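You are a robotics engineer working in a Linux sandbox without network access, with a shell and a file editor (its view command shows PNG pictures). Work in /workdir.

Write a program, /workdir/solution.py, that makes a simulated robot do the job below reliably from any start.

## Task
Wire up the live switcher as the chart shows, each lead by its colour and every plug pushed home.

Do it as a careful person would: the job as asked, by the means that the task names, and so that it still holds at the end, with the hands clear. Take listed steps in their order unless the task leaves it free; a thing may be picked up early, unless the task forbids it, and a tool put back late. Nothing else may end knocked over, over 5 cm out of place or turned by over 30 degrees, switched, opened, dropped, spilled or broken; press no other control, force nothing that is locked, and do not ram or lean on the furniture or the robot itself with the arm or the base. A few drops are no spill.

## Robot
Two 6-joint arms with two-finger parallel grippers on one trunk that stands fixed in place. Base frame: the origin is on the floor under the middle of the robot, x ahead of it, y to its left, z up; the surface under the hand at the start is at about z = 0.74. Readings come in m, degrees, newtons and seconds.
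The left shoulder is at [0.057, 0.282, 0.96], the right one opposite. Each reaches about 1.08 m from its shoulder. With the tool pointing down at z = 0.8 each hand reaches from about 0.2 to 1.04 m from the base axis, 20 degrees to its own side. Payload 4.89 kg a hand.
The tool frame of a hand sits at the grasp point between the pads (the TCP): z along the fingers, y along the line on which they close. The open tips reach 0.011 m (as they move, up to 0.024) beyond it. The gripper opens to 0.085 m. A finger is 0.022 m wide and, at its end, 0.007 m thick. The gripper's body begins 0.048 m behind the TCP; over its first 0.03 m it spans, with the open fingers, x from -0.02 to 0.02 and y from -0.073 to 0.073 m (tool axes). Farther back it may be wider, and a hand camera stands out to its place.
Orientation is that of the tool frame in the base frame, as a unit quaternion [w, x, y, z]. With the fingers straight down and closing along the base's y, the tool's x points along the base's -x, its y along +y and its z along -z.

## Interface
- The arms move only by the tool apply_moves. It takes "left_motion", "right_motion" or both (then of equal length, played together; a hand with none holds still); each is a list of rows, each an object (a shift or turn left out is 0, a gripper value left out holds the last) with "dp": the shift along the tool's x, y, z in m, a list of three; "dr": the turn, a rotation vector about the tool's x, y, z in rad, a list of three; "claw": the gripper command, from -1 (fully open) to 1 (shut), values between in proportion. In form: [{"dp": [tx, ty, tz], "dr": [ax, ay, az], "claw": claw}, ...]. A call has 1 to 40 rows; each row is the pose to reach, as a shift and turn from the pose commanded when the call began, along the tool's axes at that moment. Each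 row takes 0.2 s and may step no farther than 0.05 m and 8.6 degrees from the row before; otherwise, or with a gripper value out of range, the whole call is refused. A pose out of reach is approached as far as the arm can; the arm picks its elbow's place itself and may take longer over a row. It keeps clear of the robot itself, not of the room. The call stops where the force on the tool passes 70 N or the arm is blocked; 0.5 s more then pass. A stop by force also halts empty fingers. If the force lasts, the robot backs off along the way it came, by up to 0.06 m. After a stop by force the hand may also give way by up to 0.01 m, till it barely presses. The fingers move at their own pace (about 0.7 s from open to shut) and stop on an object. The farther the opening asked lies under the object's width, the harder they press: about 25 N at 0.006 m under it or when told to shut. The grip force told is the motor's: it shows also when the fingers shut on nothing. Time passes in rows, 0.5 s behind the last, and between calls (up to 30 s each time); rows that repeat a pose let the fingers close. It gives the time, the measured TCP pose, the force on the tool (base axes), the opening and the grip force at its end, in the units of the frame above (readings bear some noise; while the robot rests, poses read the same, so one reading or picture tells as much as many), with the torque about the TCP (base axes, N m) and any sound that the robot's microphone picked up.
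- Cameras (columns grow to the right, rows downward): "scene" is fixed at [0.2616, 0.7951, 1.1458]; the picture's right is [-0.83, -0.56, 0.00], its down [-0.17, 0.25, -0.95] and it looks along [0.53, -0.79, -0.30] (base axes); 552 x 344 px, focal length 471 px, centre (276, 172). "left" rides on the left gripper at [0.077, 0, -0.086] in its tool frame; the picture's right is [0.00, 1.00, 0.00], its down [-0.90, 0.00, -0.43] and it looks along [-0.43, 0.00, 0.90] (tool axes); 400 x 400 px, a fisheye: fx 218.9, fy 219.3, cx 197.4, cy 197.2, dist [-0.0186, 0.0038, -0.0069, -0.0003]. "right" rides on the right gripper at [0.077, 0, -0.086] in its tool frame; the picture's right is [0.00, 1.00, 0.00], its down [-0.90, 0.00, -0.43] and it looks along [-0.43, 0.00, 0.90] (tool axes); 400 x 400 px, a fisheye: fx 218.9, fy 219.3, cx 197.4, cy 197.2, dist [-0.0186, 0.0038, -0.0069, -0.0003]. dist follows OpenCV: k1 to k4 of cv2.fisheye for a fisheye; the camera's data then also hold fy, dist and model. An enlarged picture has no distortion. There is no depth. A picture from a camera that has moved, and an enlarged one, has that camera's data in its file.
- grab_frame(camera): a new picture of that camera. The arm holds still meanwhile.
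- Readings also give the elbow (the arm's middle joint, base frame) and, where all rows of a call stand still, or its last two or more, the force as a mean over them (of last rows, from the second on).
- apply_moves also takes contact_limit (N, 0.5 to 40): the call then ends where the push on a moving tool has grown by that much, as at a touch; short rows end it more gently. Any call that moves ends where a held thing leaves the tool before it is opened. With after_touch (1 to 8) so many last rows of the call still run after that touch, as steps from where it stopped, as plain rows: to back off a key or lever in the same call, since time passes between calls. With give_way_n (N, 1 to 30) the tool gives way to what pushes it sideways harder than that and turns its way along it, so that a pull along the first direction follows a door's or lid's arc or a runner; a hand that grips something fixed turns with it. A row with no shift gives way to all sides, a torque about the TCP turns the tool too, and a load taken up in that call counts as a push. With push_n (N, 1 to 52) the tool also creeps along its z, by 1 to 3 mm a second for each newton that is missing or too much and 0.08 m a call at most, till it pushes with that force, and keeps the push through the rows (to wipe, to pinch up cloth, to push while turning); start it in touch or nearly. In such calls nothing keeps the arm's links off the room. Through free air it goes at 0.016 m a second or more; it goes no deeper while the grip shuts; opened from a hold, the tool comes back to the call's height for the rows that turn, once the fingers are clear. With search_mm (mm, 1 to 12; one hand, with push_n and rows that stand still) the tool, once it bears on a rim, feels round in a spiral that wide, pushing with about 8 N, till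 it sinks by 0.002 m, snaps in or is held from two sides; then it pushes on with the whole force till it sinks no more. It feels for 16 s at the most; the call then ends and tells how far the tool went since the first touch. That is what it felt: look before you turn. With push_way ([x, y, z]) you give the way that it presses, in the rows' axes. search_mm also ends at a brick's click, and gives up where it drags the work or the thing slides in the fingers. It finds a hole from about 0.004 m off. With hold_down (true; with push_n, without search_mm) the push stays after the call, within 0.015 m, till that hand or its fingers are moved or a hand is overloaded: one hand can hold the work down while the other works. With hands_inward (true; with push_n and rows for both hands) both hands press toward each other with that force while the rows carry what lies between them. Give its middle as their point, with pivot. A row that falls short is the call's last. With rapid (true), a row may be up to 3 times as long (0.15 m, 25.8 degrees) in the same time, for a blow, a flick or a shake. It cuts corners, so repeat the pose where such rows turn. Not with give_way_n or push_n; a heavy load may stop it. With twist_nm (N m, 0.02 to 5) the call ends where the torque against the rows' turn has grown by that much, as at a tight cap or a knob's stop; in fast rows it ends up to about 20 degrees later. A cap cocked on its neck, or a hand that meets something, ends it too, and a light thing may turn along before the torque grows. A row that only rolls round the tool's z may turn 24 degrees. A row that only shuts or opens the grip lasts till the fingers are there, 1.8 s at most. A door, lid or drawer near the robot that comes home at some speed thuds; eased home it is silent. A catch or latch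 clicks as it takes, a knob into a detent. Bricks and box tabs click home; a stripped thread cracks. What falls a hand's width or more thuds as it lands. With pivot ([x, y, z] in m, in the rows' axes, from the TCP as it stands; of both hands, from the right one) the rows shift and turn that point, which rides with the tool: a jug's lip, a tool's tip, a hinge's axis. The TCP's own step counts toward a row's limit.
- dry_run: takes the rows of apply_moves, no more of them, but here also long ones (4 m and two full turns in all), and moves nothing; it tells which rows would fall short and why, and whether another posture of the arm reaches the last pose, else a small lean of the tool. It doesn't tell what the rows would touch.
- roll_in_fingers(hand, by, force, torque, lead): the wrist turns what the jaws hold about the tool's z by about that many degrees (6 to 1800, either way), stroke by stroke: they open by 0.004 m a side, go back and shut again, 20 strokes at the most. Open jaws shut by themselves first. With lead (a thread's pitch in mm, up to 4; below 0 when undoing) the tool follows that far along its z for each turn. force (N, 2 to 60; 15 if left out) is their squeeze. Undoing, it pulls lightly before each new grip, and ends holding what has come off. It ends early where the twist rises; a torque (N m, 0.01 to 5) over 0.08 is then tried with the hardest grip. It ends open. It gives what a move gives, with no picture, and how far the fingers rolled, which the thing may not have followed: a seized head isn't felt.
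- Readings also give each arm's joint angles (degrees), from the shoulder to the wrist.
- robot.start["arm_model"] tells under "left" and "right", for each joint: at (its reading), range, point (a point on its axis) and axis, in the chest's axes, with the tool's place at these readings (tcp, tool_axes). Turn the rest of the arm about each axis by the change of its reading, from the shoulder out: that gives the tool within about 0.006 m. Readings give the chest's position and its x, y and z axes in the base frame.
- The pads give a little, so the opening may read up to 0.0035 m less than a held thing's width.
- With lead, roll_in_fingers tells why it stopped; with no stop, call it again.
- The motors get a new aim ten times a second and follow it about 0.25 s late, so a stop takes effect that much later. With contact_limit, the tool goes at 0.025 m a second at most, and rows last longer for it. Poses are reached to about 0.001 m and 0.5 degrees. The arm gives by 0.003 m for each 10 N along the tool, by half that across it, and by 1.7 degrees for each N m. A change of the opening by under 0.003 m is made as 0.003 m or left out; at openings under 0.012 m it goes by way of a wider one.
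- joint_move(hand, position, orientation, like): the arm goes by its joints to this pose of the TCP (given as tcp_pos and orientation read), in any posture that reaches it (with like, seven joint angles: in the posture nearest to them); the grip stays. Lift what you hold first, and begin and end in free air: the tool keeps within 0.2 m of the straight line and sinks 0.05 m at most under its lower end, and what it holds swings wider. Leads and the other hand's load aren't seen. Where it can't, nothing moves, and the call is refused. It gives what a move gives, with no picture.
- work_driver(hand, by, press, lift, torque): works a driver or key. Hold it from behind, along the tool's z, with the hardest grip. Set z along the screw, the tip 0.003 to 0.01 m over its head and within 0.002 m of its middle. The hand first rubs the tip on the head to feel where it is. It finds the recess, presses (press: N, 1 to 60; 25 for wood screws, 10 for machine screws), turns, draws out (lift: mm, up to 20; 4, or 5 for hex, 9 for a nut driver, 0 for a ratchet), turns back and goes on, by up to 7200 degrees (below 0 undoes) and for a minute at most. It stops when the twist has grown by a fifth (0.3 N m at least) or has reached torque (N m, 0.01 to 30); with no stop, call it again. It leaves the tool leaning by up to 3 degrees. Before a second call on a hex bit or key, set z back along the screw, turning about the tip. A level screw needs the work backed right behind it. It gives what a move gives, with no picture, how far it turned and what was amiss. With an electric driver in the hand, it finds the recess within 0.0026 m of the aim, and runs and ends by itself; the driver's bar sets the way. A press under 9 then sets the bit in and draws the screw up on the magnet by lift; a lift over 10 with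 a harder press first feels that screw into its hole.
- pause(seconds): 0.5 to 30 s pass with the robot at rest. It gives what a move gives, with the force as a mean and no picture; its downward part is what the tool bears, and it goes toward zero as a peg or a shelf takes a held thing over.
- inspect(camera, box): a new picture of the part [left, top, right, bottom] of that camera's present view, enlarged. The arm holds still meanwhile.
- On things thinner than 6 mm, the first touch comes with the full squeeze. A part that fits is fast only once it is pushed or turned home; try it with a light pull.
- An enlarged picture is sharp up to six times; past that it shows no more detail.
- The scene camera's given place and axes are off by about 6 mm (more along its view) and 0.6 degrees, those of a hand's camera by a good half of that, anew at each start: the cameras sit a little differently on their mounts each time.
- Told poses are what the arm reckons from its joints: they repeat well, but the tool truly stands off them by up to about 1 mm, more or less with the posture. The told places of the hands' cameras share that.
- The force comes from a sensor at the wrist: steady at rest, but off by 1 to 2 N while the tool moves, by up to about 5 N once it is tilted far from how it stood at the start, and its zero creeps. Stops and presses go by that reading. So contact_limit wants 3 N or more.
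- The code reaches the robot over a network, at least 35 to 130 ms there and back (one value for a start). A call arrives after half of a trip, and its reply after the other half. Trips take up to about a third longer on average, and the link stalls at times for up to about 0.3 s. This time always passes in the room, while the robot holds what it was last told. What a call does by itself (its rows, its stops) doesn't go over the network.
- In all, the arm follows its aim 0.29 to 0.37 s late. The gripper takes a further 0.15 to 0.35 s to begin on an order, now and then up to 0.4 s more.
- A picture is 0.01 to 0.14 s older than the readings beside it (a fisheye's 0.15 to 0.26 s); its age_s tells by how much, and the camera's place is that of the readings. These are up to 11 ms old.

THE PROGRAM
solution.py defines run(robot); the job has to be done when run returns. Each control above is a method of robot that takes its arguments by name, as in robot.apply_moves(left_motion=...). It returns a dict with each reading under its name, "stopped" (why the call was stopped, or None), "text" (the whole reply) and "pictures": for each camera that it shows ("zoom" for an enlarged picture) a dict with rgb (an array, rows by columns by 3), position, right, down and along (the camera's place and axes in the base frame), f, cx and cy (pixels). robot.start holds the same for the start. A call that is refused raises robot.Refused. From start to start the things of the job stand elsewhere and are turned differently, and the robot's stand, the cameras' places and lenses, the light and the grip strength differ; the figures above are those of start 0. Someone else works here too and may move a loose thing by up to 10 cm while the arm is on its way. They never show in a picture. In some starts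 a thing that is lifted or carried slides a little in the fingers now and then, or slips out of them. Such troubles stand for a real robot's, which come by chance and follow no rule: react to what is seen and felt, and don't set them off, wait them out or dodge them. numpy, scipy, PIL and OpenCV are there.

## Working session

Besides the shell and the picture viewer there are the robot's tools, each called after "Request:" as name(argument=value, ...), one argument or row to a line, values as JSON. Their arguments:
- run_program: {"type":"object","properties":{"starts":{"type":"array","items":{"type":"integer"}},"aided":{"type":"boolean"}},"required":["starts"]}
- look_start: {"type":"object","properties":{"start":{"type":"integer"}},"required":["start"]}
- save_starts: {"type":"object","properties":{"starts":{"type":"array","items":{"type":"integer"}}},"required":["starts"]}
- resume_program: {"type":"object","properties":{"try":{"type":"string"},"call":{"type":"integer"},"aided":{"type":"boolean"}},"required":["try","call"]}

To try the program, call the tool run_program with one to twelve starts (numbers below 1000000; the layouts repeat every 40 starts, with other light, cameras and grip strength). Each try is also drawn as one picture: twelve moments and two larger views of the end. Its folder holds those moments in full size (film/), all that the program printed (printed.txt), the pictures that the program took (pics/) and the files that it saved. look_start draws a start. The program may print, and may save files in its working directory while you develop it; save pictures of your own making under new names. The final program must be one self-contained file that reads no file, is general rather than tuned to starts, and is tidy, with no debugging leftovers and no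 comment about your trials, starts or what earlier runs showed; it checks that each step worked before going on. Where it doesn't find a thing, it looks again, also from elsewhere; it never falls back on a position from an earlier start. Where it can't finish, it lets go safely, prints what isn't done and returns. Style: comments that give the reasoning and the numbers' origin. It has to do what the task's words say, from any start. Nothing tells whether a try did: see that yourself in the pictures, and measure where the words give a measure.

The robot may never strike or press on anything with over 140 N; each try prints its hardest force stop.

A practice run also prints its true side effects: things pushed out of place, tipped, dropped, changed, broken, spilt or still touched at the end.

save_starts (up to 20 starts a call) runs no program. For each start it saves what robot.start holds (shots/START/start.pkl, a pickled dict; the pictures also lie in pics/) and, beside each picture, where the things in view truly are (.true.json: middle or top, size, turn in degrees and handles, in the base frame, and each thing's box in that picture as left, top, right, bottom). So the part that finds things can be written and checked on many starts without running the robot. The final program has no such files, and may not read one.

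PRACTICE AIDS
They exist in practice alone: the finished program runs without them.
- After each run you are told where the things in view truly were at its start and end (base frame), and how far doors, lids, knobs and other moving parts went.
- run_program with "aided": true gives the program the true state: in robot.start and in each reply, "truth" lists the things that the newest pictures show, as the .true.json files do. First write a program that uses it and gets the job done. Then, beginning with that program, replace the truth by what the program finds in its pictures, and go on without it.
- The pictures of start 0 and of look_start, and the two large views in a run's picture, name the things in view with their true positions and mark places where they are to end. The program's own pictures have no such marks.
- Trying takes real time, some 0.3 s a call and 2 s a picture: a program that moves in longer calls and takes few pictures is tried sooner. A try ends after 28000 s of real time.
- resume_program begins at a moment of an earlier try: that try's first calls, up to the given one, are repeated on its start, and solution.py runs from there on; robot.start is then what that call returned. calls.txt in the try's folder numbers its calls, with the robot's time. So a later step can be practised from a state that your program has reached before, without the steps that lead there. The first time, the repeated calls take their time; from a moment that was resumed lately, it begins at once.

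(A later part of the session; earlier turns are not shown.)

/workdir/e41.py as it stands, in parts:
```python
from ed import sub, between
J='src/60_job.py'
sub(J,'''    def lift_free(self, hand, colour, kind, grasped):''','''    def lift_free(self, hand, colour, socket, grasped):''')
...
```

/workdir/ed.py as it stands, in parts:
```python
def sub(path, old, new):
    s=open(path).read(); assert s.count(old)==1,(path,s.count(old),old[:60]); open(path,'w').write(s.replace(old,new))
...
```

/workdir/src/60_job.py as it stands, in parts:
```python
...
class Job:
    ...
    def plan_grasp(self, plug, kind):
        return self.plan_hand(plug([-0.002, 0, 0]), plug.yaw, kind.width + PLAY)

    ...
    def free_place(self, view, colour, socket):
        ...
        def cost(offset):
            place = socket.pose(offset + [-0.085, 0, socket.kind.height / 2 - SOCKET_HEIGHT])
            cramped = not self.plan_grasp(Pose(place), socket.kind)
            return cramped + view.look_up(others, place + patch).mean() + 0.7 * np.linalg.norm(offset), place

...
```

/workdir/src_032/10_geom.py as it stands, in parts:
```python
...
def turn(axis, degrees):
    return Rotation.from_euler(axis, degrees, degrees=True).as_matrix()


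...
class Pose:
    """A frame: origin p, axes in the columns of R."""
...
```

```bash
cd /workdir && cat src/20_things.py src/30_sockets.py src/40_reading.py
```

```text
# ---------------------------------------------------------------- the kit

@dataclass(frozen=True)
class Kind:
    """Sizes (m) of one kind of plug and of its hole, as measured in enlarged pictures."""
    width: float
    height: float
    length: float       # of the coloured body; a plug's frame sits in its middle, x to the tip
    tip: float          # the metal part, which goes in whole
    hole: tuple
    round: bool = False

    @property
    def nose(self):
        return self.length / 2 + self.tip


HDMI = Kind(0.020, 0.012, 0.032, 0.009, (0.0152, 0.0057))
USB = Kind(0.017, 0.010, 0.032, 0.009, (0.0132, 0.0057))
JACK = Kind(0.014, 0.014, 0.033, 0.029, (0.00755, 0.00755), round=True)
BOOT = 0.010                    # the cone between a plug's body and its cord
CORD = 0.005                    # thick
DESK = 0.74                     # as told
SOCKET_HEIGHT = 0.040           # above the desk
SOCKET_PITCH = 0.042            # on the switcher

# The words that the kit can carry. Which socket goes to which, and by what colour, is read anew.
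PORTS = {"MIC": JACK, "PHONES": JACK, "CAM 1": HDMI, "CAM 2": HDMI, "OUT": HDMI, "USB": USB}
LABELS = [*PORTS, "IN"]
# A small device has one socket, in the middle of its face: (kind, label, width of the face).
DEVICES = {"CAMERA OUT": (HDMI, "OUT", 0.13), "MICROPHONE OUT": (JACK, "OUT", 0.085),
           "MONITOR IN": (HDMI, "IN", 0.13), "RECORDER USB": (USB, "USB", 0.10)}

# A lead's hue is its direction in the plane of (log red/green, log blue/green) once the desk's
# own colour is divided out: (direction, half width in degrees, least strength that counts).
HUES = {"yellow": (-76, 17, 0.30), "orange": (-44, 17, 0.38),
        "green": (-133, 32, 0.20), "blue": (125, 40, 0.17)}


def tint(rgb, desk_colour, colour):
    """How strongly each pixel has a lead's colour; 1 is the least that counts."""
    direction, half_width, least = HUES[colour]
    level = np.log(blur(rgb, 0.7) / desk_colour + 0.15)       # the offset quiets dark, noisy pixels
    red, blue = level[..., 0] - level[..., 1], level[..., 2] - level[..., 1]
    off = np.abs((np.degrees(np.arctan2(blue, red)) - direction + 180) % 360 - 180)
    return np.hypot(red, blue) / least * np.clip((half_width + 5 - off) / 10, 0, 1)


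def lead_tint(view, *colours):
    """1 where a pixel surely shows a lead of one of these colours, 0 where it doesn't."""
    strongest = np.max([tint(view.rgb, view.desk_colour, colour) for colour in colours], 0)
    return np.clip(2 * strongest - 1.5, 0, 1)


def ring(x, half_y, half_z, count=24):
    angle = np.linspace(0, 2 * np.pi, count, endpoint=False)
    return np.stack([np.full(count, x), half_y * np.cos(angle), half_z * np.sin(angle)], 1)


def body_points(kind):
    """Points whose hull is a plug's body. Its edges are rounded by about 1.6 mm."""
    rounding = 0.0016
    ball = rounding * np.vstack([ring(np.sin(a), np.cos(a), np.cos(a), 12) for a in np.radians(range(-90, 91, 30))])
    half = np.array([kind.length, kind.width, kind.height]) / 2 - rounding
    if kind.round:
        core = np.vstack([ring(side * half[0], half[1], half[2]) for side in (-1, 1)])
    else:
        core = grid([-1, 1], [-1, 1], [-1, 1]).reshape(-1, 3) * half
    return (core[:, None] + ball).reshape(-1, 3)


def boot_points(kind, margin=0.0):
    back = -kind.length / 2
    return np.vstack([ring(back, 0.004 + margin, 0.004 + margin),
                      ring(back - BOOT - 5 * margin, 0.003 + margin, 0.003 + margin)])


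def hull(view, pose, points):
    """The points on a convex part's outline, in the order that makes normals point outward."""
    pixels = view.project(pose(points)).astype(np.float32)
    return points[cv2.convexHull(pixels, returnPoints=False).ravel()]


def inside(pixels, polygon):
    polygon = polygon.astype(np.float32)
    return np.array([cv2.pointPolygonTest(polygon, (float(u), float(v)), False) > 0
                     for u, v in pixels])


def plug_outline(kind):
    """The outline of body and boot, without the stretches where one runs into the other."""
    body, boot, cord = body_points(kind), boot_points(kind), boot_points(kind, 0.0012)

    def outline(view, pose):
        def rim(part, cover):
            corners = hull(view, pose, part)
            points, normals = along_segments(view, pose, corners, np.roll(corners, -1, 0), 0.001)
            free = ~inside(view.project(pose(points)), view.project(pose(hull(view, pose, cover))))
            return points[free], normals[free]

        points, normals = rim(body, cord)
        more, more_normals = rim(boot, body * 1.1)
        flank = np.abs(more[:, 0] + kind.length / 2 + BOOT / 2) < 0.45 * BOOT
        return np.vstack([points, more[flank]]), np.vstack([normals, more_normals[flank]])

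    return outline


# ---------------------------------------------------------------- where a hand's camera sits

def pad_outline(gap):
    """The far edge and the tip edge of both pads' inner faces, in the open tool's frame."""
    starts, ends = [], []
    for side in (-1, 1):
        y = side * gap / 2
        for a, b in (([-0.011, y, -0.018], [-0.011, y, 0.006]), ([-0.006, y, 0.011], [0.006, y, 0.011])):
            starts.append(b if side < 0 else a)
            ends.append(a if side < 0 else b)
    return lambda view, pose: along_segments(view, pose, np.array(starts), np.array(ends), 0.0007)


def camera_offset(view, tool, gap):
    """The camera's true place less its told one (tool axes), from the dark pads over the desk."""
    darkness = -np.log(blur(view.rgb.mean(2), 0.8) + 40)
    outline = pad_outline(gap)
    points, normals = outline(view, tool)
    steps = np.arange(-0.013, 0.0131, 0.001)        # well over three times the mounts' stated scatter
    shifts = grid(steps, steps, steps).reshape(-1, 3)
    pixels = view.project(tool(points + shifts[:, None]))
    fall = sample(darkness, pixels - 2.5 * normals) - sample(darkness, pixels + 2.5 * normals)
    guess = tool * Pose(shifts[np.argmax(np.clip(fall, -0.2, 0.4).sum(1))])
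    found, share = fit_pose(view, -view.rgb.mean(2), outline, guess, [0.003] * 3 + [1e-6] * 3,
                            (0.001, 0.0006, 0.0004), 12)
    return -tool.inverse()(found.p), share


# ---------------------------------------------------------------- finding plugs and cords

CELL = 0.0015           # of the maps of the desk; about one pixel of a hand's camera at 0.3 m


def desk_map(view, height):
    """The places that a hand's camera overlooks, and which of them are in its picture."""
    places = grid(view.place[0] + np.arange(-0.15, 0.36, CELL),
                  view.place[1] + np.arange(-0.36, 0.36, CELL), [DESK + height])
    return places, view.shows(view.project(places))


def strip_mean(field, yaw, length, aside, width):
    """A map's mean over a strip that runs along `yaw`, `aside` of each cell."""
    along, across, _ = np.moveaxis(CELL * grid(np.arange(-18, 19), np.arange(-18, 19), [0]) @ turn("z", yaw), -1, 0)
    mask = np.float32((np.abs(along) < length / 2) & (np.abs(across - aside) < width / 2))
    return cv2.filter2D(np.float32(field), -1, mask / mask.sum())


def plug_spots(view, colour, kind):
    """Where a lead swells to a plug's size, with bare desk on both sides; the clearest first."""
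    places, shown = desk_map(view, kind.height / 2)
    lead = np.where(shown, np.clip(view.look_up(tint(view.rgb, view.desk_colour, colour), places) - 0.6, 0, 1), 1)
    score = 0.0
    for yaw in range(0, 180, 15):
        flanks = [strip_mean(lead, yaw, 0.9 * kind.length, side * 0.3 * kind.width, 0.004) for side in (-1, 1)]
        beside = [strip_mean(lead, yaw, 0.9 * kind.length, side * (kind.width / 2 + 0.008), 0.005) for side in (-1, 1)]
        score = np.maximum(score, np.minimum(*flanks) - np.maximum(*beside))
    score = blur(score, 1.0)
    peaks = (score == ndimage.maximum_filter(score, 25)) & (score > 0.5) & shown     # a cord scores 0.4
    return places[peaks][np.argsort(-score[peaks])]


def other_leads(view, colour):
    return lead_tint(view, *set(HUES) - {colour})


def covered_length(view, colour, kind, plug):
    """How much of a plug's length, body and metal tip, is hidden by other leads."""
    along = np.arange(-kind.length / 2, kind.nose - 0.004, 0.001)
    points = grid(along, [-0.3 * kind.width, 0, 0.3 * kind.width], [0.3 * kind.height])
    points[along > kind.length / 2 - 0.004, :, 1:] = 0      # of the thin tip, only the middle line
    return 0.001 * view.look_up(other_leads(view, colour), plug(points)).max(1).sum()


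def cord_spots(view, colour, clear):
    """Stretches of a cord with no other lead in a strip `clear` wide, as poses with x along the cord."""
    places, shown = desk_map(view, CORD / 2)
    cord = np.where(shown, view.look_up(lead_tint(view, colour), places), 0)
    others = np.where(shown, view.look_up(other_leads(view, colour), places), 1)
    yaws = np.arange(-90, 90, 10)
    # Its own colour close beside means a plug's body; farther out, a loop.
    beside = ((-0.012, 0.011), (-0.007, 0.004), (0.007, 0.004), (0.012, 0.011))
    scores = np.array([strip_mean(cord, yaw, 0.026, 0, 0.004) - 8 * strip_mean(others, yaw, 0.03, 0, clear)
                       - 2 * np.max([strip_mean(cord, yaw, 0.026, *strip) for strip in beside], 0) for yaw in yaws])
    score = blur(scores.max(0), 0.8)
    peaks = (score == ndimage.maximum_filter(score, 5)) & (score > 0.5)
    return [Pose(place, turn("z", yaw)) for place, yaw in zip(places[peaks], yaws[scores.argmax(0)[peaks]])]


def outline_contrast(view, coloured, outline, pose, shifts):
    """For each shift of a plug, how much more coloured the picture is inside its outline than outside."""
    points, normals = (part[::2] for part in outline(view, pose))
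    pixels, band = view.project(pose(points) + shifts[:, None]), 0.0014 * view.scale(pose.p) * normals
    return np.mean(sample(coloured, pixels - band) - sample(coloured, pixels + band), 1)


def fit_plug(view, colour, kind, outline, guess, spread):
    """Refines a plug's pose. Edges are sought in a measure of colour that is linear in the light,
    so that blur doesn't move them, and capped, so that shading on the plug makes none."""
    direction, level = np.radians(HUES[colour][0]), view.rgb / view.desk_colour
    chroma = level @ [np.cos(direction), -np.cos(direction) - np.sin(direction), np.sin(direction)]
    full = np.percentile(view.look_up(chroma, guess(0.6 * body_points(kind))), 70)
    if full < 0.03:
        return guess, 0.0
    return fit_pose(view, np.minimum(chroma / full, 0.7), outline, guess, spread,
                    (0.003, 0.002, 0.001, 0.0006, 0.0004), 0.08)


def find_plug(view, colour, kind, near, yaws=range(0, 360, 8)):
    """The pose of a plug within 0.012 m of a place, and the share of its outline that is seen."""
    coloured, outline, matches = blur(lead_tint(view, colour), 1.0), plug_outline(kind), []
    steps = np.arange(-0.012, 0.0121, 0.0015)
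    shifts = grid(steps, steps, [0.0]).reshape(-1, 3)

    def corded(pose):           # which end is which: the colour goes on behind the body, not before it
        reach = kind.length / 2 + np.array([0.008, 0.012, 0.016])
        ends = view.look_up(coloured, pose(grid(np.r_[-reach, reach], [-0.002, 0, 0.002], [0.0]))).max(1)
        return ends[:3].mean() - ends[3:].mean()

    for yaw in yaws:
        pose = Pose(near, turn("z", yaw))
        score = outline_contrast(view, coloured, outline, pose, shifts)
        pose = pose.shifted(shifts[score.argmax()])
        if score.max() > 0.3 and corded(pose) > -0.2:
            matches.append((score.max(), pose))
    guesses = [pose for _, pose in sorted(matches, key=lambda match: -match[0])[:3]]
    free = np.array([1, 1, 1, 1e-5 if kind.round else 1, 1, 1])     # a round plug's roll doesn't show
    fits = [fit_plug(view, colour, kind, outline, pose, free * [0.004, 0.004, 0.002, 0.1, 0.06, 0.15])
            for pose in guesses]
    best = max(fits, key=lambda fit: fit[1], default=(Pose(near), 0.0))
    if fits and best[1] < 0.75:     # it may hang on a cord, higher and aslant
        sight = (view.place - near) / (view.place - near)[2]
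        for higher, roll, pitch in itertools.product((0.005, 0.012), (0,) if kind.round else (-0.5, 0, 0.5), (0, 0.3)):
            guess = guesses[0].shifted(higher * sight).nudged([0, 0, 0, roll, pitch, 0])
            pose, share = fit_plug(view, colour, kind, outline, guess, free * [0.005, 0.005, 0.005, 0.3, 0.2, 0.2])
            fits.append((pose, share - 0.1))
    return max(fits, key=lambda fit: fit[1], default=best)


def held_plug(view, colour, kind, tool, grasped):
    """A plug's pose in the tool's frame. Between the pads it can only slide and tip."""
    def ends(view, pose):       # the flanks lie in the pads' shadow
        points, normals = whole(view, pose)
        lit = np.abs(points[:, 0]) > kind.length / 2 - 0.004
        return points[lit], normals[lit]

    def merit(fit):             # the distance from the camera shows least, so a slip has to be plain
        distance, angle = gap_between(start, fit[0])
        return fit[1] - 15 * distance - 0.01 * angle

    coloured, whole, start = blur(lead_tint(view, colour), 1.0), plug_outline(kind), tool * grasped
    spread = [0.003, 0.0007, 0.003, 1e-6 if kind.round else 0.01, 0.06, 0.015]
    fits = [fit_plug(view, colour, kind, ends, start, spread)]
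    if fits[0][1] < 0.85:
        sight = (start.p - view.place) / np.linalg.norm(start.p - view.place)
        shifts = np.arange(-0.014, 0.0141, 0.0007)[:, None] * np.cross(sight, tool.R[:, 1])
        for tipped in np.radians(np.arange(-30, 31, 5)):
            for farther in (-0.004, 0, 0.004):
                guess = start.nudged([0, 0, 0, 0, tipped, 0]).shifted(farther * sight)
                guess = guess.shifted(shifts[outline_contrast(view, coloured, ends, guess, shifts).argmax()])
                fits.append(fit_plug(view, colour, kind, ends, guess, spread))
    pose, share = max(fits, key=merit)
    return tool.inverse() * pose, share


# ---------------------------------------------------------------- finding sockets
# A socket's frame sits in the mouth of its hole, x pointing in.

def hole_rim(kind, grown=0.0):
    """Corners of a hole's rim, in order round it."""
    half_y, half_z = np.array(kind.hole) / 2 + grown
    if kind.round:
        return ring(0.0, half_y, half_z, 16)
    return np.array([[0, half_y, half_z], [0, -half_y, half_z], [0, -half_y, -half_z], [0, half_y, -half_z]])


def hole_outline(kind):
    rim = hole_rim(kind)
    return lambda view, pose: along_segments(view, pose, rim, np.roll(rim, -1, 0), 0.0007)


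def hole_contrast(view, kind, places, yaw=0.0):
    """How much lighter (log) than the hole each half of the plate is, if a socket were at each place."""
    light = np.log(blur(view.rgb.mean(2), max(0.6, 0.0005 * view.scale(places.reshape(-1, 3).mean(0)))) + 8)

    def levels(points):
        return view.look_up(light, places[..., None, :] + points @ turn("z", yaw).T)

    hole = levels(np.vstack([hole_rim(kind, -0.0018), [0, 0, 0]])).max(-1)
    frame = hole_rim(kind, 0.0026)
    frame = frame if kind.round else np.vstack([frame, (frame + np.roll(frame, 1, 0)) / 2])
    return np.array([levels(frame[side * frame[:, 1] > -1e-6]).min(-1) - hole for side in (-1, 1)])


def socket_spots(view):
    """Dark holes in light plates at socket height: (contrast, place, kind), the clearest first."""
    places = grid(view.place[0] + np.arange(0.14, 0.5, 0.0015),
                  view.place[1] + np.arange(-0.15, 0.15, 0.001), [DESK + SOCKET_HEIGHT])
    kinds = (HDMI, JACK)                # at this distance a USB hole looks like an HDMI one
    contrasts = np.array([hole_contrast(view, kind, places).min(0) for kind in kinds])
    best = contrasts.max(0) * view.shows(view.project(places))
    peaks = (best == ndimage.maximum_filter(best, 19)) & (best > 0.15)
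    spots = zip(best[peaks], places[peaks], [kinds[k] for k in contrasts.argmax(0)[peaks]])
    return sorted(spots, key=lambda spot: -spot[0])


def face_yaw(view, place):
    """The turn of a device's face: that at which its level edges line up best."""
    light = np.log(blur(view.rgb.mean(2), 0.8) + 20)
    face = grid([0.0], np.arange(-0.034, 0.0341, 0.001), np.arange(-SOCKET_HEIGHT - 0.004, 0.034, 0.0004))
    yaws = np.arange(-30, 30.1, 0.5)
    sharpness = [np.sum(np.diff(view.look_up(light, Pose(place, turn("z", yaw))(face)).mean(0)) ** 2)
                 for yaw in yaws]
    return yaws[np.argmax(ndimage.gaussian_filter1d(sharpness, 1.5))]


def fit_socket(view, kind, guess, within):
    """The pose of the socket near a guess, and the share of its rim that is seen there."""
    steps = np.arange(-within, within + 1e-4, 0.0007)
    places = guess(grid(1.5 * steps, steps, [0.0]))
    halves = hole_contrast(view, kind, places, guess.yaw)
    contrast = 0.7 * halves.max(0) + 0.3 * halves.min(0)        # a finger may hide one side
    if contrast.max() < 0.1:
        return guess, 0.0
    guess = Pose(places.reshape(-1, 3)[contrast.argmax()], guess.R)
    light = view.rgb.mean(2)
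    plate = np.median(view.look_up(light, guess(hole_rim(kind, 0.0026))))
    return fit_pose(view, -np.minimum(light / plate, 1.2), hole_outline(kind), guess,
                    [0.005, 0.005, 1e-6, 1e-6, 1e-6, 1e-6], (0.0015, 0.001, 0.0006), 0.06)


# ---------------------------------------------------------------- reading labels and the chart

def line_of_text(ink, width=None):
    """Crops writing (1 on 0) to its extent and scales it to 14 pixels in height."""
    per_row = (ink > 0.5).sum(1)
    runs, _ = ndimage.label(per_row > 0.12 * per_row.max())
    rows = runs == 1 + np.bincount(runs, per_row)[1:].argmax()
    columns = np.flatnonzero((ink[rows] > 0.5).any(0))
    ink = ink[rows, columns[0]:columns[-1] + 1]
    width = width or max(8, round(14 * ink.shape[1] / ink.shape[0]))
    ink = blur(cv2.resize(ink, (width, 14), interpolation=cv2.INTER_AREA), 0.8)
    return (ink - ink.mean()) / (ink.std() + 1e-6)


def unlikeness(seen, phrase):
    """Mean squared difference from the phrase in plain strokes, whose letters may stretch."""
    canvas = np.zeros((70, 45 * len(phrase)), np.uint8)
    cv2.putText(canvas, phrase, (8, 55), cv2.FONT_HERSHEY_SIMPLEX, 1.6, 255, 4, cv2.LINE_AA)
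    drawn = line_of_text(canvas.astype(np.float32) / 255, seen.shape[1])
    costs = np.mean((seen.T[:, None] - drawn.T) ** 2, -1)
    best = np.r_[costs[0, :2], np.full(len(costs) - 2, np.inf)]
    for column in costs[1:]:        # each column seen moves on by one drawn column, or by 0 or 2 at a price
        earlier = np.r_[np.inf, np.inf, best]
        best = column + np.min([earlier[1:-1], earlier[2:] + 0.1, earlier[:-2] + 0.1], 0)
    return best[-2:].min() / len(costs)


def read(patch, phrases):
    """Which of the phrases a patch of one line of print shows, or None."""
    ground = np.median(np.r_[patch[0], patch[-1], patch[:, 0], patch[:, -1]])
    ink = np.abs(patch - ground)
    ink = np.clip(ink / (np.percentile(ink, 95) + 1e-6), 0, 1).astype(np.float32)
    if not (ink > 0.5).any():
        return None
    seen = line_of_text(ink)
    (first, phrase), (second, _) = sorted((unlikeness(seen, phrase), phrase) for phrase in phrases)[:2]
    return phrase if first < 0.7 and second > 1.08 * first else None


def read_label(view, socket):
    """The word between a socket's plate and the top of its device."""
    face = grid([0.0], np.arange(0.0205, -0.0205, -0.0003), np.arange(0.0275, 0.0105, -0.0003))
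    return read(view.look_up(view.rgb[..., 1], socket(face)).T, LABELS)


def sheet(view, pose, half_width, half_height, cell):
    """A picture redrawn as seen from straight before a pose's y-z plane, and each pixel's place."""
    places = pose(grid([0.0], -np.arange(-half_width, half_width, cell),
                       -np.arange(-half_height, half_height, cell)).swapaxes(0, 1))
    return view.look_up(view.rgb, places), places


def paper_tint(rgb, colour):
    paper = cv2.dilate(blur(rgb, 1.5), np.ones((25, 25), np.uint8))
    return tint(rgb, blur(paper, 6) + 1, colour)


def chart_bar(view, board, colour):
    """The middle of the line of this colour that is 0.09 m long and 0.007 m thick."""
    rgb, places = sheet(view, board, 0.28, 0.14, 0.0018)
    lines = cv2.blur(np.minimum(paper_tint(rgb, colour), 4), (51, 3))
    score = lines - np.maximum(np.roll(lines, 6, 0), np.roll(lines, -6, 0))
    return Pose(places.reshape(-1, 3)[score.argmax()], board.R)


def read_box(view, box, colour, phrases):
    """The text inside a frame of this colour (0.15 by 0.04 m), or None if that isn't seen whole."""
    rgb, _ = sheet(view, box, 0.11, 0.045, 0.0006)
    for least in (0.7, 0.45, 0.25):     # blur pales a thin line
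        frame = ndimage.binary_dilation(paper_tint(rgb, colour) > least, np.ones((3, 3)))
        areas, _ = ndimage.label(ndimage.binary_fill_holes(frame) & ~frame)
        sizes = np.bincount(areas.ravel(), minlength=2)[1:]
        if sizes.max() > 9000:          # well over half of a box
            break
    else:
        return None
    pixels = np.argwhere(areas == 1 + sizes.argmax())[:, ::-1]
    corners = [pixels[np.argmax(pixels @ way)] for way in ([-1, -1], [1, -1], [1, 1], [-1, 1])]
    flatten = cv2.getPerspectiveTransform(np.float32(corners), np.float32([[-2, -6], [302, -6], [302, 76], [-2, 76]]))
    return read(cv2.warpPerspective(rgb.mean(2), flatten, (300, 70)), phrases)
```

```bash
cd /workdir && cat dev/pry.py dev/fault.py dev/log.py; cat build.py; cat sm.py
```

```text
# ---- development only: prises plugs crooked after they have gone home
_PRY = {"SWITCHER CAM 2": (0.005, 10, 0), "SWITCHER OUT": (0.003, 0, 14), "SWITCHER USB": (0.004, -8, 0),
        "SWITCHER MIC": (0.008, 0, 0), "MONITOR IN": (0.005, 8, -8), "CAMERA OUT": (0.003, 12, 0),
        "RECORDER USB": (0.002, 0, -12), "MICROPHONE OUT": (0.004, 4, 0)}
_push = Job.push_home
def _pry(self, hand, socket, held):
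    _push(self, hand, socket, held)
    if socket.latched and socket.name in _PRY:
        out, pitch, yaw = _PRY.pop(socket.name)
        hand.press(1, socket.pose.R[:, 0])
        goal = socket.pose * Pose([-out, 0, 0], turn("z", yaw) @ turn("y", -pitch)) * socket.pose.inverse() * hand.pose
        hand.move(goal, pace=0.001, contact_limit=30)
        _say('PRIED', socket.name, hand.heard & {'pop'}, hand.stopped)
Job.push_home = _pry


# ---- development only: spoil the first attempt at some sockets
_seen = Counter()
_push_home = Job.push_home
_touch = Job.touch
_press = Hand.press
_F = {'weak': False, 'off': 0, 'n': 0}
_insert = Job.insert
def _ins(self, hand, colour, socket, grasped):
    _seen[socket.name] += 1
    first = _seen[socket.name] == 1
    _F['weak'] = first and socket.name in ('SWITCHER MIC', 'CAMERA OUT', 'SWITCHER USB')
    _F['off'] = 0.0035 if first and socket.name in ('MICROPHONE OUT', 'SWITCHER CAM 2', 'RECORDER USB') else 0
    _F['n'] = 0
    return _insert(self, hand, colour, socket, grasped)
Job.insert = _ins
def _ph(self, hand, socket, held):
    try: return _push_home(self, hand, socket, held)
    finally: _F['weak'] = False
Job.push_home = _ph
def _pr(self, force, way): return _press(self, min(force, 7) if _F['weak'] else force, way)
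Hand.press = _pr
def _to(self, hand, mouth, way):
    _F['n'] += 1
    if _F['n'] == 2 and _F['off']: mouth = mouth.shifted(-_F['off'] * UP)
    return _touch(self, hand, mouth, way)
Job.touch = _to


# ---- development logging only
import pickle, time as _time
_run = run
_L = {'views': [], 'T': {}, 'n': 0, 't': 0}
_LOG = open('log.txt', 'w')
def _say(*a): print(f"[{_L['n']} t={_L['t']:.0f}]", *a, file=_LOG, flush=True)
def _f(p): return '(' + ' '.join(f'{x:.4f}' for x in p) + ')'
def _pose(P):
    if P is None: return 'None'
    e = Rotation.from_matrix(P.R).as_euler('ZYX', degrees=True)
    return f"{_f(P.p)} y{e[0]:.1f} p{e[1]:.1f} r{e[2]:.1f}"
def _truth(name, near):
    c = [t for t in _L.get('last', []) if t['name'] == name]
    if not c: return ''
    t = min(c, key=lambda t: np.linalg.norm(np.array(t['centre']) - near))
    return f"TRUE {t['centre']} y{t['yaw']+90:.0f} tilt{t['tilt']}"
def _keep(tag, view, **k):
    d = dict(view.__dict__); d['rgb'] = d['rgb'].astype(np.uint8); _L['views'].append((tag, _L['n'], d, k))
def run(robot):
    class R:
        start = robot.start; Refused = robot.Refused
        def __getattr__(s, name):
            def call(**k):
                r = getattr(robot, name)(**k); _L['n'] += 1; _L['t'] = r.get('t', _L['t'])
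                if 'truth' in r and r.get('pictures'): _L['last'] = r['truth']
                extra = [l for l in r.get('text', '').splitlines() if 'heard' in l or 'felt' in l or 'short' in l or 'left the' in l]
                h = 'left' if 'left_motion' in k else 'right'
                if k.get('contact_limit') == 3: _L['touch'].append((r[h + '_tcp_pos'], bool(r.get('stopped'))))
                if 'push_n' in k or extra or (r.get('stopped') and (k.get('contact_limit', 9) > 4 or _L.get('lg'))):
                    _say('  call', {a: b for a, b in k.items() if 'motion' not in a and a != 'push_way'}, r.get(h + '_tcp_pos'), r.get(h + '_wrist_force'), str(r.get('stopped'))[:110], [e[:160] for e in extra])
                return r
            return call
    g = globals()
    def wrap(name, after, owner=None):
        f = getattr(owner, name) if owner else g[name]
        def w(*a, **k):
            r = f(*a, **k); after(r, *a, **k); return r
        setattr(owner, name, w) if owner else g.__setitem__(name, w)
    def before(name, fn, owner):
        f = getattr(owner, name)
        def w(*a, **k): fn(*a, **k); return f(*a, **k)
        setattr(owner, name, w)
    names = {HDMI: 'HDMI', USB: 'USB', JACK: 'JACK'}
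    def a_lying(r, view, colour, kind, near, yaws=None):
        _keep('check' if yaws is not None else 'lying', view, kind=names[kind], pose=(r[0].p, r[0].R), share=r[1], colour=colour, near=near)
        if yaws is not None: _say(f'  check {colour} {r[1]:.2f}', ((r[0].p - near) * 1000).round(1), f'plug {r[0].yaw:.1f} face {face_yaw(view, near + [kind.length / 2, 0, 0]):.1f}')
    wrap('find_plug', a_lying)
    def a_held(r, view, colour, kind, tool, expected):
        P = tool * r[0]; _keep('held', view, kind=names[kind], pose=(P.p, P.R), share=r[1], colour=colour, tool=(tool.p, tool.R), expected=(expected.p, expected.R))
        c = P([(kind.tip - BOOT) / 2, 0, 0]); d = expected.inverse() * r[0]
        _say(f'  held {r[1]:.2f} mid', _pose(Pose(c, P.R)), 'chg', (d.p * 1000).round(1), f'{gap_between(expected, r[0])[1]:.0f}deg', _truth(colour + ' plug', c))
    wrap('held_plug', a_held)
    def a_sock(r, view, kind, guess, within):
        if within > .003: _say(f'  socket {r[1]:.2f}', _f(r[0].p), f'y{r[0].yaw:.1f} chg', ((r[0].p - guess.p) * 1000).round(1))
        _keep('sock' if within > .003 else 'sock0', view, kind=names[kind], pose=(r[0].p, r[0].R), share=r[1])
    wrap('fit_socket', a_sock)
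    wrap('cord_spots', lambda r, view, colour, clear: _keep('cord', view, pts=np.array([p.p for p in r]).reshape(-1, 3), colour=colour))
    wrap('calibrate', lambda r, s, h: _say('calib', h.side, (h.camera_shift * 1000).round(1), h.desk_colour.round()), Job)
    wrap('find_sockets', lambda r, s: _say('sockets', '; '.join(f"{n.replace('SWITCHER','sw')} {k.pose.p[0]:.3f} {k.pose.p[1]:.3f} {k.pose.yaw:.0f}" for n, k in s.sockets.items())), Job)
    wrap('survey', lambda r, s: _say('survey', '; '.join(c[0] + ' ' + ', '.join(f"{p.p[0]:.3f} {p.p[1]:.3f} {p.yaw:.0f}" for p in ps) for c, ps in r.items())), Job)
    wrap('choose', lambda r, s, l: _say('CHOOSE', r[0], r[1].name, _pose(r[2])), Job)
    wrap('look_around', lambda r, h: _keep('survey', r, side=h.side), Hand)
    wrap('pinch', lambda r, s, h, tool, *w, **kw: _say(f'  pinched {h.side} {(h.pose.p[2]-tool.p[2])*1000:.1f} above, gap {h.gap}', _pose(h.pose)), Job)
    def a_cov(r, view, colour, kind, plug):
        _keep('lift', view, kind=names[kind], pose=(plug.p, plug.R), share=r * 100, colour=colour)
        if r > 0.0005: _say(f'  COVERED {r*1000:.1f}')
    wrap('covered_length', a_cov)
    before('reseat', lambda s, h, c, k, p: _say('RESEAT', k.name, _pose(p), _truth(c + ' plug', p.p)), Job)
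    wrap('draw_back', lambda r, s, h, k, w: _say('DRAWN BACK', k.name, _f(k.pose.p), h.stopped), Job)
    before('set_aside', lambda *a: _say('SET ASIDE'), Job)
    before('let_go', lambda *a: _L.update(lg=1), Job); wrap('let_go', lambda *a: _L.update(lg=0), Job)
    before('pull_clear', lambda *a, **k: _say('PULL CLEAR', k), Job)
    before('touch', lambda s, h, mouth, way: _L.update(touch=[], mouth=mouth, way=way), Job)
    def rel(p): return ((np.array(p) - _L['mouth'].p) @ turn('z', Pose([0,0,0], np.c_[_L['way'], UP, UP]).yaw) * 1000).round(1)
    wrap('touch', lambda r, s, h, mouth, way: _say('  touch', *[f"{rel(p)}{'' if st else ' free'}" for p, st in _L['touch']]), Job)
    wrap('push_home', lambda r, s, h, k, held: _say('  PLUGGED' if k.latched else '  STUCK' if k.plugged else '  MISSED', k.name, _f(k.pose.p), rel(h.pose.p), f"{gap_between(h.pose, _L['mouth'])[1]:.1f}deg"), Job)
    def a_box(r, view, middle, colour, phrases):
        _keep('box', view, middle=(middle.p, middle.R), colour=colour, text=r)
        if not r: _say('  box unread', colour, _f(middle.p))
    wrap('read_box', a_box)
    wrap('read_chart', lambda r, s: _say('chart', '; '.join(f'{c} {a} {b}' for c, (a, b) in s.leads.items())), Job)
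    _init = Trouble.__init__
    def init(s, *a): _say('TROUBLE', str(a[0])[:200]); _init(s, *a)
    Trouble.__init__ = init
    _p = print
    g['print'] = lambda *a, **k: None if (not k and (str(a[0]).startswith('chart') or 'snapped' in str(a[0]))) else _p(*[str(x)[:70] if not k else x for x in a], **k)
    try: _run(R())
    finally:
        pickle.dump(_L['views'], open('views.pkl', 'wb')); _say('cpu', round(_time.process_time()))
import sys,glob
# usage: build.py [devfile...]  -> solution.py
parts=[open(f).read() for f in sorted(glob.glob('src/*.py'))]+[open(f).read() for f in sys.argv[1:]]
open('solution.py','w').write(''.join(parts))
compile(open('solution.py').read(),'solution.py','exec')
# sm.py RUN -> short summary per start
import sys,glob,re
for d in sorted(glob.glob(f'runs/{sys.argv[1]}_*'),key=lambda d:int(d.split('start')[1])):
    try: L=open(d+'/log.txt').read().splitlines()
    except Exception: print(d,'no log'); continue
    print('==',d.split('/')[1],'plugged',sum('PLUGGED' in l for l in L),'missed',sum('MISSED' in l for l in L),'pull',sum('PULL' in l for l in L),L[-1])
    if len(sys.argv)>2:
        for l in L:
            if re.search(sys.argv[2],l): print('  ',l[:170])
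```

```bash
cd /workdir && grep -nE 'CHOOSE|PULL|survey|TROUBLE|COVERED|pinched|call' runs/038_start36/log.txt | cut -c1-210 | head -90
```

```text
5:[49 t=43] survey y 0.711 0.232 18, 0.826 -0.104 28; o 0.848 -0.422 16, 0.787 -0.219 17; g 0.791 -0.004 3, 0.776 0.204 5; b 0.760 -0.071 -1, 0.755 -0.466 -1
6:[49 t=43] CHOOSE green SWITCHER MIC (0.7914 -0.0045 0.7461) y3.2 p1.2 r0.1
7:[55 t=66]   pinched left 2.8 above, gap 0.014 (0.7842 -0.0071 0.7681) y-175.4 p15.1 r-179.8
14:[69 t=92]   call {'push_n': 20} [0.8712, 0.0352, 0.8022] [-14.7, 3.3, 1.5] None []
15:[70 t=94]   call {'push_n': 26} [0.8828, 0.0353, 0.8017] [-24.2, 4.7, 2.4] None ['heard: snap']
17:[73 t=100]   call {'contact_limit': 4} [0.8854, 0.0348, 0.8141] [-2.7, 0.5, -1.1] stopped in row 1 (left hand): the force on the tool changed by as much as was asked; the commanded pose now li []
18:[87 t=111] survey y 0.710 0.232 18, 0.826 -0.104 28; o 0.848 -0.421 16, 0.787 -0.218 17; g 0.778 0.251 27; b 0.760 -0.071 -1, 0.755 -0.466 -1
19:[87 t=111] CHOOSE orange SWITCHER USB (0.7871 -0.2185 0.7452) y16.6 p0.7 r-0.8
20:[93 t=133]   pinched right 2.6 above, gap 0.0173 (0.7795 -0.2200 0.7679) y-163.4 p14.9 r-179.9
27:[107 t=159]   call {'push_n': 20} [0.88, -0.1753, 0.8031] [-20.0, -1.6, 1.9] None ['heard: snap']
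29:[120 t=174] survey y 0.710 0.232 18, 0.825 -0.104 28; o 0.843 -0.398 -15; g 0.778 0.251 28; b 0.760 -0.071 -1, 0.755 -0.466 -1
30:[120 t=174] CHOOSE yellow SWITCHER CAM 2 (0.8254 -0.1042 0.7456) y28.2 p0.4 r0.3
31:[127 t=198]   pinched right 2.3 above, gap 0.02 (0.8185 -0.1069 0.7676) y-151.9 p14.9 r180.0
38:[141 t=222]   call {'push_n': 20} [0.8804, -0.0911, 0.8018] [-18.6, -2.4, 3.2] None ['heard: snap']
40:[155 t=242] survey y 0.709 0.233 9; o 0.843 -0.397 -15; g 0.779 0.251 28; b 0.760 -0.070 -0, 0.755 -0.466 -1
41:[155 t=242] CHOOSE blue SWITCHER OUT (0.7602 -0.0705 0.7456) y-0.4 p-1.0 r3.1
42:[162 t=266]   pinched right 2.4 above, gap 0.02 (0.7515 -0.0754 0.7677) y179.4 p15.1 r179.7
43:[165 t=269]   COVERED 28.8
44:[169 t=280] PULL CLEAR {'back': 0.051000000000000004}
45:[178 t=303]   pinched right 3.4 above, gap 0.0036 (0.7109 -0.0750 0.7687) y180.0 p14.9 r179.9
46:[193 t=332] survey y 0.710 0.233 10; o 0.843 -0.397 -15; g 0.779 0.251 28; b 0.822 -0.153 -14, 0.754 -0.468 12
47:[193 t=332] CHOOSE blue SWITCHER OUT (0.8219 -0.1531 0.7457) y-14.3 p-0.6 r-0.9
48:[193 t=332] PULL CLEAR {}
49:[203 t=361]   pinched right 3.3 above, gap 0.0043 (0.7815 -0.1453 0.7686) y169.9 p15.1 r-179.9
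50:[219 t=383] survey y 0.709 0.233 10; o 0.843 -0.397 -15; g 0.779 0.251 28; b 0.823 -0.145 -8, 0.754 -0.469 17
51:[219 t=383] CHOOSE blue SWITCHER OUT (0.8228 -0.1448 0.7450) y-7.5 p0.1 r-0.4
52:[219 t=383] PULL CLEAR {}
53:[229 t=412]   pinched right 2.9 above, gap 0.0043 (0.7785 -0.1405 0.7682) y170.0 p14.9 r179.9
54:[244 t=435] survey y 0.710 0.233 10; o 0.843 -0.397 -15; g 0.779 0.251 28; b 0.823 -0.141 -6, 0.754 -0.469 18
55:[244 t=435] CHOOSE blue SWITCHER OUT (0.8225 -0.1410 0.7449) y-5.9 p0.1 r-0.7
56:[250 t=455]   pinched right 2.0 above, gap 0.02 (0.8145 -0.1413 0.7673) y173.7 p14.9 r-179.9
63:[264 t=479]   call {'push_n': 20} [0.8804, -0.1329, 0.8019] [-18.3, -2.3, 0.3] None ['heard: snap']
65:[276 t=493] survey y 0.710 0.233 10; o 0.843 -0.397 -15; g 0.779 0.251 28; b 0.754 -0.469 14
66:[276 t=493] CHOOSE orange RECORDER USB (0.8428 -0.3973 0.7446) y-14.6 p0.1 r-1.0
67:[283 t=512]   pinched right 2.4 above, gap 0.0167 (0.8338 -0.3948 0.7677) y165.3 p15.1 r-179.9
74:[296 t=541]   call {'push_n': 20} [0.8797, -0.2757, 0.8033] [-20.2, -0.9, 2.3] None ['heard: snap']
76:[306 t=554] survey y 0.709 0.233 10; g 0.779 0.252 28; b 0.754 -0.469 14
77:[306 t=554] CHOOSE green MICROPHONE OUT (0.7790 0.2516 0.7460) y28.3 p-0.9 r0.0
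78:[313 t=572]   pinched left 2.5 above, gap 0.014 (0.7701 0.2479 0.7678) y-151.4 p15.2 r-179.9
85:[327 t=601]   call {'push_n': 20} [0.8605, 0.1166, 0.8024] [-13.6, 1.2, 2.3] None []
86:[328 t=604]   call {'push_n': 26} [0.8777, 0.1189, 0.8019] [-11.7, 1.9, -1.5] None []
87:[329 t=606]   call {'push_n': 32} [0.8817, 0.1196, 0.8013] [-30.7, 4.1, 2.3] None ['heard: snap']
89:[332 t=612]   call {'contact_limit': 4} [0.884, 0.119, 0.8149] [-4.5, 0.4, 0.8] stopped in row 1 (left hand): the force on the tool changed by as much as was asked; the commanded pose now li []
90:[340 t=623] survey y 0.710 0.233 10; b 0.754 -0.469 14
91:[340 t=623] CHOOSE blue MONITOR IN (0.7545 -0.4692 0.7463) y14.0 p-0.1 r0.2
92:[347 t=639]   pinched right 2.2 above, gap 0.02 (0.7465 -0.4701 0.7675) y-165.7 p15.3 r-179.8
95:[351 t=651] TROUBLE the blue plug sits so that the hand would meet a device
97:[376 t=689] survey y 0.709 0.233 10; b 0.797 -0.405 21
98:[376 t=689] CHOOSE blue MONITOR IN (0.7966 -0.4047 0.7464) y21.1 p0.4 r-0.1
99:[382 t=705]   pinched right 2.2 above, gap 0.02 (0.7889 -0.4065 0.7675) y-158.4 p15.0 r-179.9
106:[396 t=730]   call {'push_n': 20} [0.8756, -0.4205, 0.8018] [-14.9, 0.7, 1.3] None ['heard: snap']
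108:[404 t=744] survey y 0.710 0.233 10
109:[404 t=744] CHOOSE yellow CAMERA OUT (0.7096 0.2327 0.7451) y10.5 p0.3 r6.2
110:[411 t=758]   pinched left 2.1 above, gap 0.02 (0.7018 0.2307 0.7674) y-170.4 p15.0 r-179.9
117:[426 t=788]   call {'push_n': 20} [0.8795, 0.2654, 0.8023] [-13.9, 1.3, 0.2] None ['heard: snap']
```

```bash
cd /workdir && python3 build.py dev/log.py dev/pry.py
```

```text
(no output)
```

```bash
cd /workdir && python3 - <<'E'
from ed import sub
sub('src/60_job.py', '''            cramped = not self.plan_grasp(Pose(place), socket.kind)
''', '''            # A plug that is laid down by its cord ends up to 0.01 m and 15 degrees off.
            cramped = np.mean([not self.plan_grasp(Pose(place + [0.01, 0, 0], turn("z", yaw)), socket.kind)
                               for yaw in (-15, 0, 15)])
''')
E
python3 build.py dev/log.py dev/pry.py
```

```text
(no output)
```

Request:
run_program(
  starts=[1,36,14,26],
  aided=true,
)

```text
start 1: the program ran to its end; ended at 724 s after 401 calls; force stops 0; side effects: none; picture: runs/039_start1/film.png
truly, at the start (base frame, m): yellow lead middle [0.646, 0.283, 0.743]; yellow plug middle [0.733, 0.483, 0.746], turned -87.0 degrees; yellow plug middle [0.756, 0.094, 0.746], turned -87.0 degrees; green lead middle [0.678, 0.297, 0.743]; green plug middle [0.773, 0.386, 0.747], turned -101.0 degrees; green plug middle [0.734, 0.18, 0.747], turned -101.0 degrees; blue lead middle [0.671, -0.179, 0.743]; blue plug middle [0.791, 0.004, 0.746], turned -97.0 degrees; blue plug middle [0.745, -0.384, 0.746], turned -97.0 degrees; orange lead middle [0.723, -0.18, 0.743]; orange plug middle [0.773, -0.067, 0.745], turned -82.0 degrees; orange plug middle [0.804, -0.275, 0.745],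 turned -82.0 degrees; remote camera middle [0.92, 0.411, 0.817], turned -90.0 degrees; desk microphone middle [0.902, 0.286, 0.872], turned -92.0 degrees; monitor middle [0.919, -0.27, 0.842], turned -90.0 degrees
truly, at the end (base frame, m): yellow lead middle [0.722, 0.235, 0.754]; yellow plug middle [0.833, 0.411, 0.778], turned -91.0 degrees; yellow plug middle [0.834, 0.058, 0.779], turned -89.0 degrees; green lead middle [0.747, 0.236, 0.769]; green plug middle [0.843, 0.287, 0.78], turned -92.0 degrees; green plug middle [0.845, 0.184, 0.78], turned -90.0 degrees; blue lead middle [0.706, -0.125, 0.754]; blue plug middle [0.832, 0.017, 0.779], turned -91.0 degrees; blue plug middle [0.834, -0.27, 0.778], turned -90.0 degrees; orange lead middle [0.748, -0.077, 0.766]; orange plug middle [0.834, -0.025, 0.78], turned -91.0 degrees; orange plug middle [0.833, -0.127, 0.78], turned -86.0 degrees; desk microphone middle [0.919, 0.285, 0.872], turned -92.0 degrees; remote camera middle [0.921, 0.411, 0.817], turned -90.0 degrees; recorder middle [0.92, -0.125, 0.775], turned -90.0 degrees; monitor middle [0.92, -0.27, 0.842], turned -90.0 degrees
done: every plug is home

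start 36: the program ran to its end; ended at 805 s after 423 calls; force stops 0; side effects: none; picture: runs/039_start36/film.png
truly, at the start (base frame, m): yellow lead middle [0.661, 0.021, 0.742]; yellow plug middle [0.706, 0.229, 0.746], turned -73.0 degrees; yellow plug middle [0.822, -0.105, 0.746], turned -62.0 degrees; green lead middle [0.713, 0.092, 0.743]; green plug middle [0.781, 0.203, 0.747], turned -85.0 degrees; green plug middle [0.798, -0.006, 0.747], turned -85.0 degrees; blue lead middle [0.656, -0.268, 0.743]; blue plug middle [0.757, -0.075, 0.746], turned -91.0 degrees; blue plug middle [0.752, -0.465, 0.746], turned -91.0 degrees; orange lead middle [0.75, -0.338, 0.743]; orange plug middle [0.784, -0.219, 0.745], turned -74.0 degrees; orange plug middle [0.843, -0.42, 0.745], turned -74.0 degrees; monitor middle [0.965, -0.427, 0.842], turned -94.0 degrees; recorder middle [0.969, -0.275, 0.775], turned -90.0 degrees
truly, at the end (base frame, m): yellow lead middle [0.794, 0.061, 0.768]; yellow plug middle [0.881, 0.265, 0.778], turned -88.0 degrees; yellow plug middle [0.882, -0.089, 0.778], turned -96.0 degrees; green lead middle [0.795, 0.072, 0.765]; green plug middle [0.89, 0.119, 0.78], turned -86.0 degrees; green plug middle [0.895, 0.034, 0.78], turned -90.0 degrees; blue lead middle [0.755, -0.271, 0.755]; blue plug middle [0.884, -0.133, 0.779], turned -90.0 degrees; blue plug middle [0.88, -0.423, 0.779], turned -93.0 degrees; orange lead middle [0.798, -0.223, 0.767]; orange plug middle [0.884, -0.173, 0.78], turned -96.0 degrees; orange plug middle [0.883, -0.277, 0.78], turned -86.0 degrees; desk microphone middle [0.966, 0.124, 0.872], turned -86.0 degrees; remote camera middle [0.968, 0.267, 0.817], turned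 -89.0 degrees; recorder middle [0.97, -0.275, 0.775], turned -90.0 degrees; monitor middle [0.967, -0.428, 0.842], turned -93.0 degrees
once more, as the right hand was stopped in row 2 (right hand): the force on the too
done: every plug is home

start 14: the program ran to its end; ended at 787 s after 405 calls; force stops 0; side effects: none; picture: runs/039_start14/film.png
truly, at the start (base frame, m): yellow lead middle [0.718, 0.156, 0.743]; yellow plug middle [0.849, 0.33, 0.746], turned -100.0 degrees; yellow plug middle [0.78, -0.054, 0.746], turned -100.0 degrees; green lead middle [0.743, 0.099, 0.743]; green plug middle [0.798, 0.217, 0.747], turned -79.0 degrees; green plug middle [0.837, 0.01, 0.747], turned -79.0 degrees; blue lead middle [0.696, -0.308, 0.743]; blue plug middle [0.779, -0.106, 0.746], turned -86.0 degrees; blue plug middle [0.808, -0.495, 0.746], turned -86.0 degrees; orange lead middle [0.75, -0.287, 0.743]; orange plug middle [0.808, -0.178, 0.745], turned -86.0 degrees; orange plug middle [0.823, -0.388, 0.745], turned -86.0 degrees; monitor middle [0.956, -0.431, 0.842], turned -91.0 degrees; recorder middle [0.967, -0.273, 0.775], turned -89.0 degrees
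truly, at the end (base frame, m): yellow lead middle [0.774, 0.086, 0.755]; yellow plug middle [0.884, 0.265, 0.779], turned -90.0 degrees; yellow plug middle [0.883, -0.092, 0.779], turned -87.0 degrees; green lead middle [0.78, 0.064, 0.772]; green plug middle [0.856, 0.123, 0.78], turned -87.0 degrees; green plug middle [0.895, 0.034, 0.78], turned -89.0 degrees; blue lead middle [0.759, -0.281, 0.756]; blue plug middle [0.884, -0.133, 0.779], turned -90.0 degrees; blue plug middle [0.883, -0.431, 0.779], turned -89.0 degrees; orange lead middle [0.798, -0.226, 0.767]; orange plug middle [0.884, -0.175, 0.78], turned -91.0 degrees; orange plug middle [0.883, -0.275, 0.78], turned -85.0 degrees; desk microphone middle [0.932, 0.127, 0.872], turned -86.0 degrees; remote camera middle [0.971, 0.265, 0.817], turned -90.0 degrees; recorder middle [0.97, -0.273, 0.775], turned -90.0 degrees; monitor middle [0.97, -0.432, 0.842], turned -91.0 degrees
done: every plug is home

start 26: the program ran to its end; ended at 712 s after 380 calls; force stops 0; side effects: none; picture: runs/039_start26/film.png
truly, at the start (base frame, m): yellow lead middle [0.663, 0.228, 0.743]; yellow plug middle [0.72, 0.439, 0.746], turned -78.0 degrees; yellow plug middle [0.799, 0.057, 0.746], turned -78.0 degrees; green lead middle [0.69, 0.237, 0.743]; green plug middle [0.78, 0.331, 0.747], turned -98.0 degrees; green plug middle [0.752, 0.123, 0.747], turned -98.0 degrees; blue lead middle [0.651, -0.269, 0.743]; blue plug middle [0.742, -0.071, 0.746], turned -88.0 degrees; blue plug middle [0.754, -0.461, 0.746], turned -88.0 degrees; orange lead middle [0.725, -0.246, 0.743]; orange plug middle [0.786, -0.139, 0.745], turned -87.0 degrees; orange plug middle [0.796,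 -0.348, 0.745], turned -87.0 degrees; monitor middle [0.919, -0.37, 0.842], turned -90.0 degrees; recorder middle [0.882, -0.221, 0.775], turned -87.0 degrees; remote camera middle [0.918, 0.31, 0.817], turned -90.0 degrees
truly, at the end (base frame, m): yellow lead middle [0.721, 0.134, 0.754]; yellow plug middle [0.831, 0.31, 0.778], turned -91.0 degrees; yellow plug middle [0.833, -0.042, 0.779], turned -88.0 degrees; green lead middle [0.747, 0.131, 0.768]; green plug middle [0.845, 0.18, 0.78], turned -91.0 degrees; green plug middle [0.845, 0.084, 0.78], turned -90.0 degrees; blue lead middle [0.706, -0.225, 0.754]; blue plug middle [0.832, -0.083, 0.779], turned -91.0 degrees; blue plug middle [0.834, -0.37, 0.778], turned -90.0 degrees; orange lead middle [0.731, -0.169, 0.767]; orange plug middle [0.834, -0.125, 0.78], turned -91.0 degrees; orange plug middle [0.795, -0.227, 0.78], turned -84.0 degrees; recorder middle [0.883, -0.221, 0.775], turned -87.0 degrees; remote camera middle [0.919, 0.31, 0.817], turned -90.0 degrees; desk microphone middle [0.921, 0.179, 0.872], turned -90.0 degrees; monitor middle [0.92, -0.37, 0.842], turned -90.0 degrees
done: every plug is home
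```

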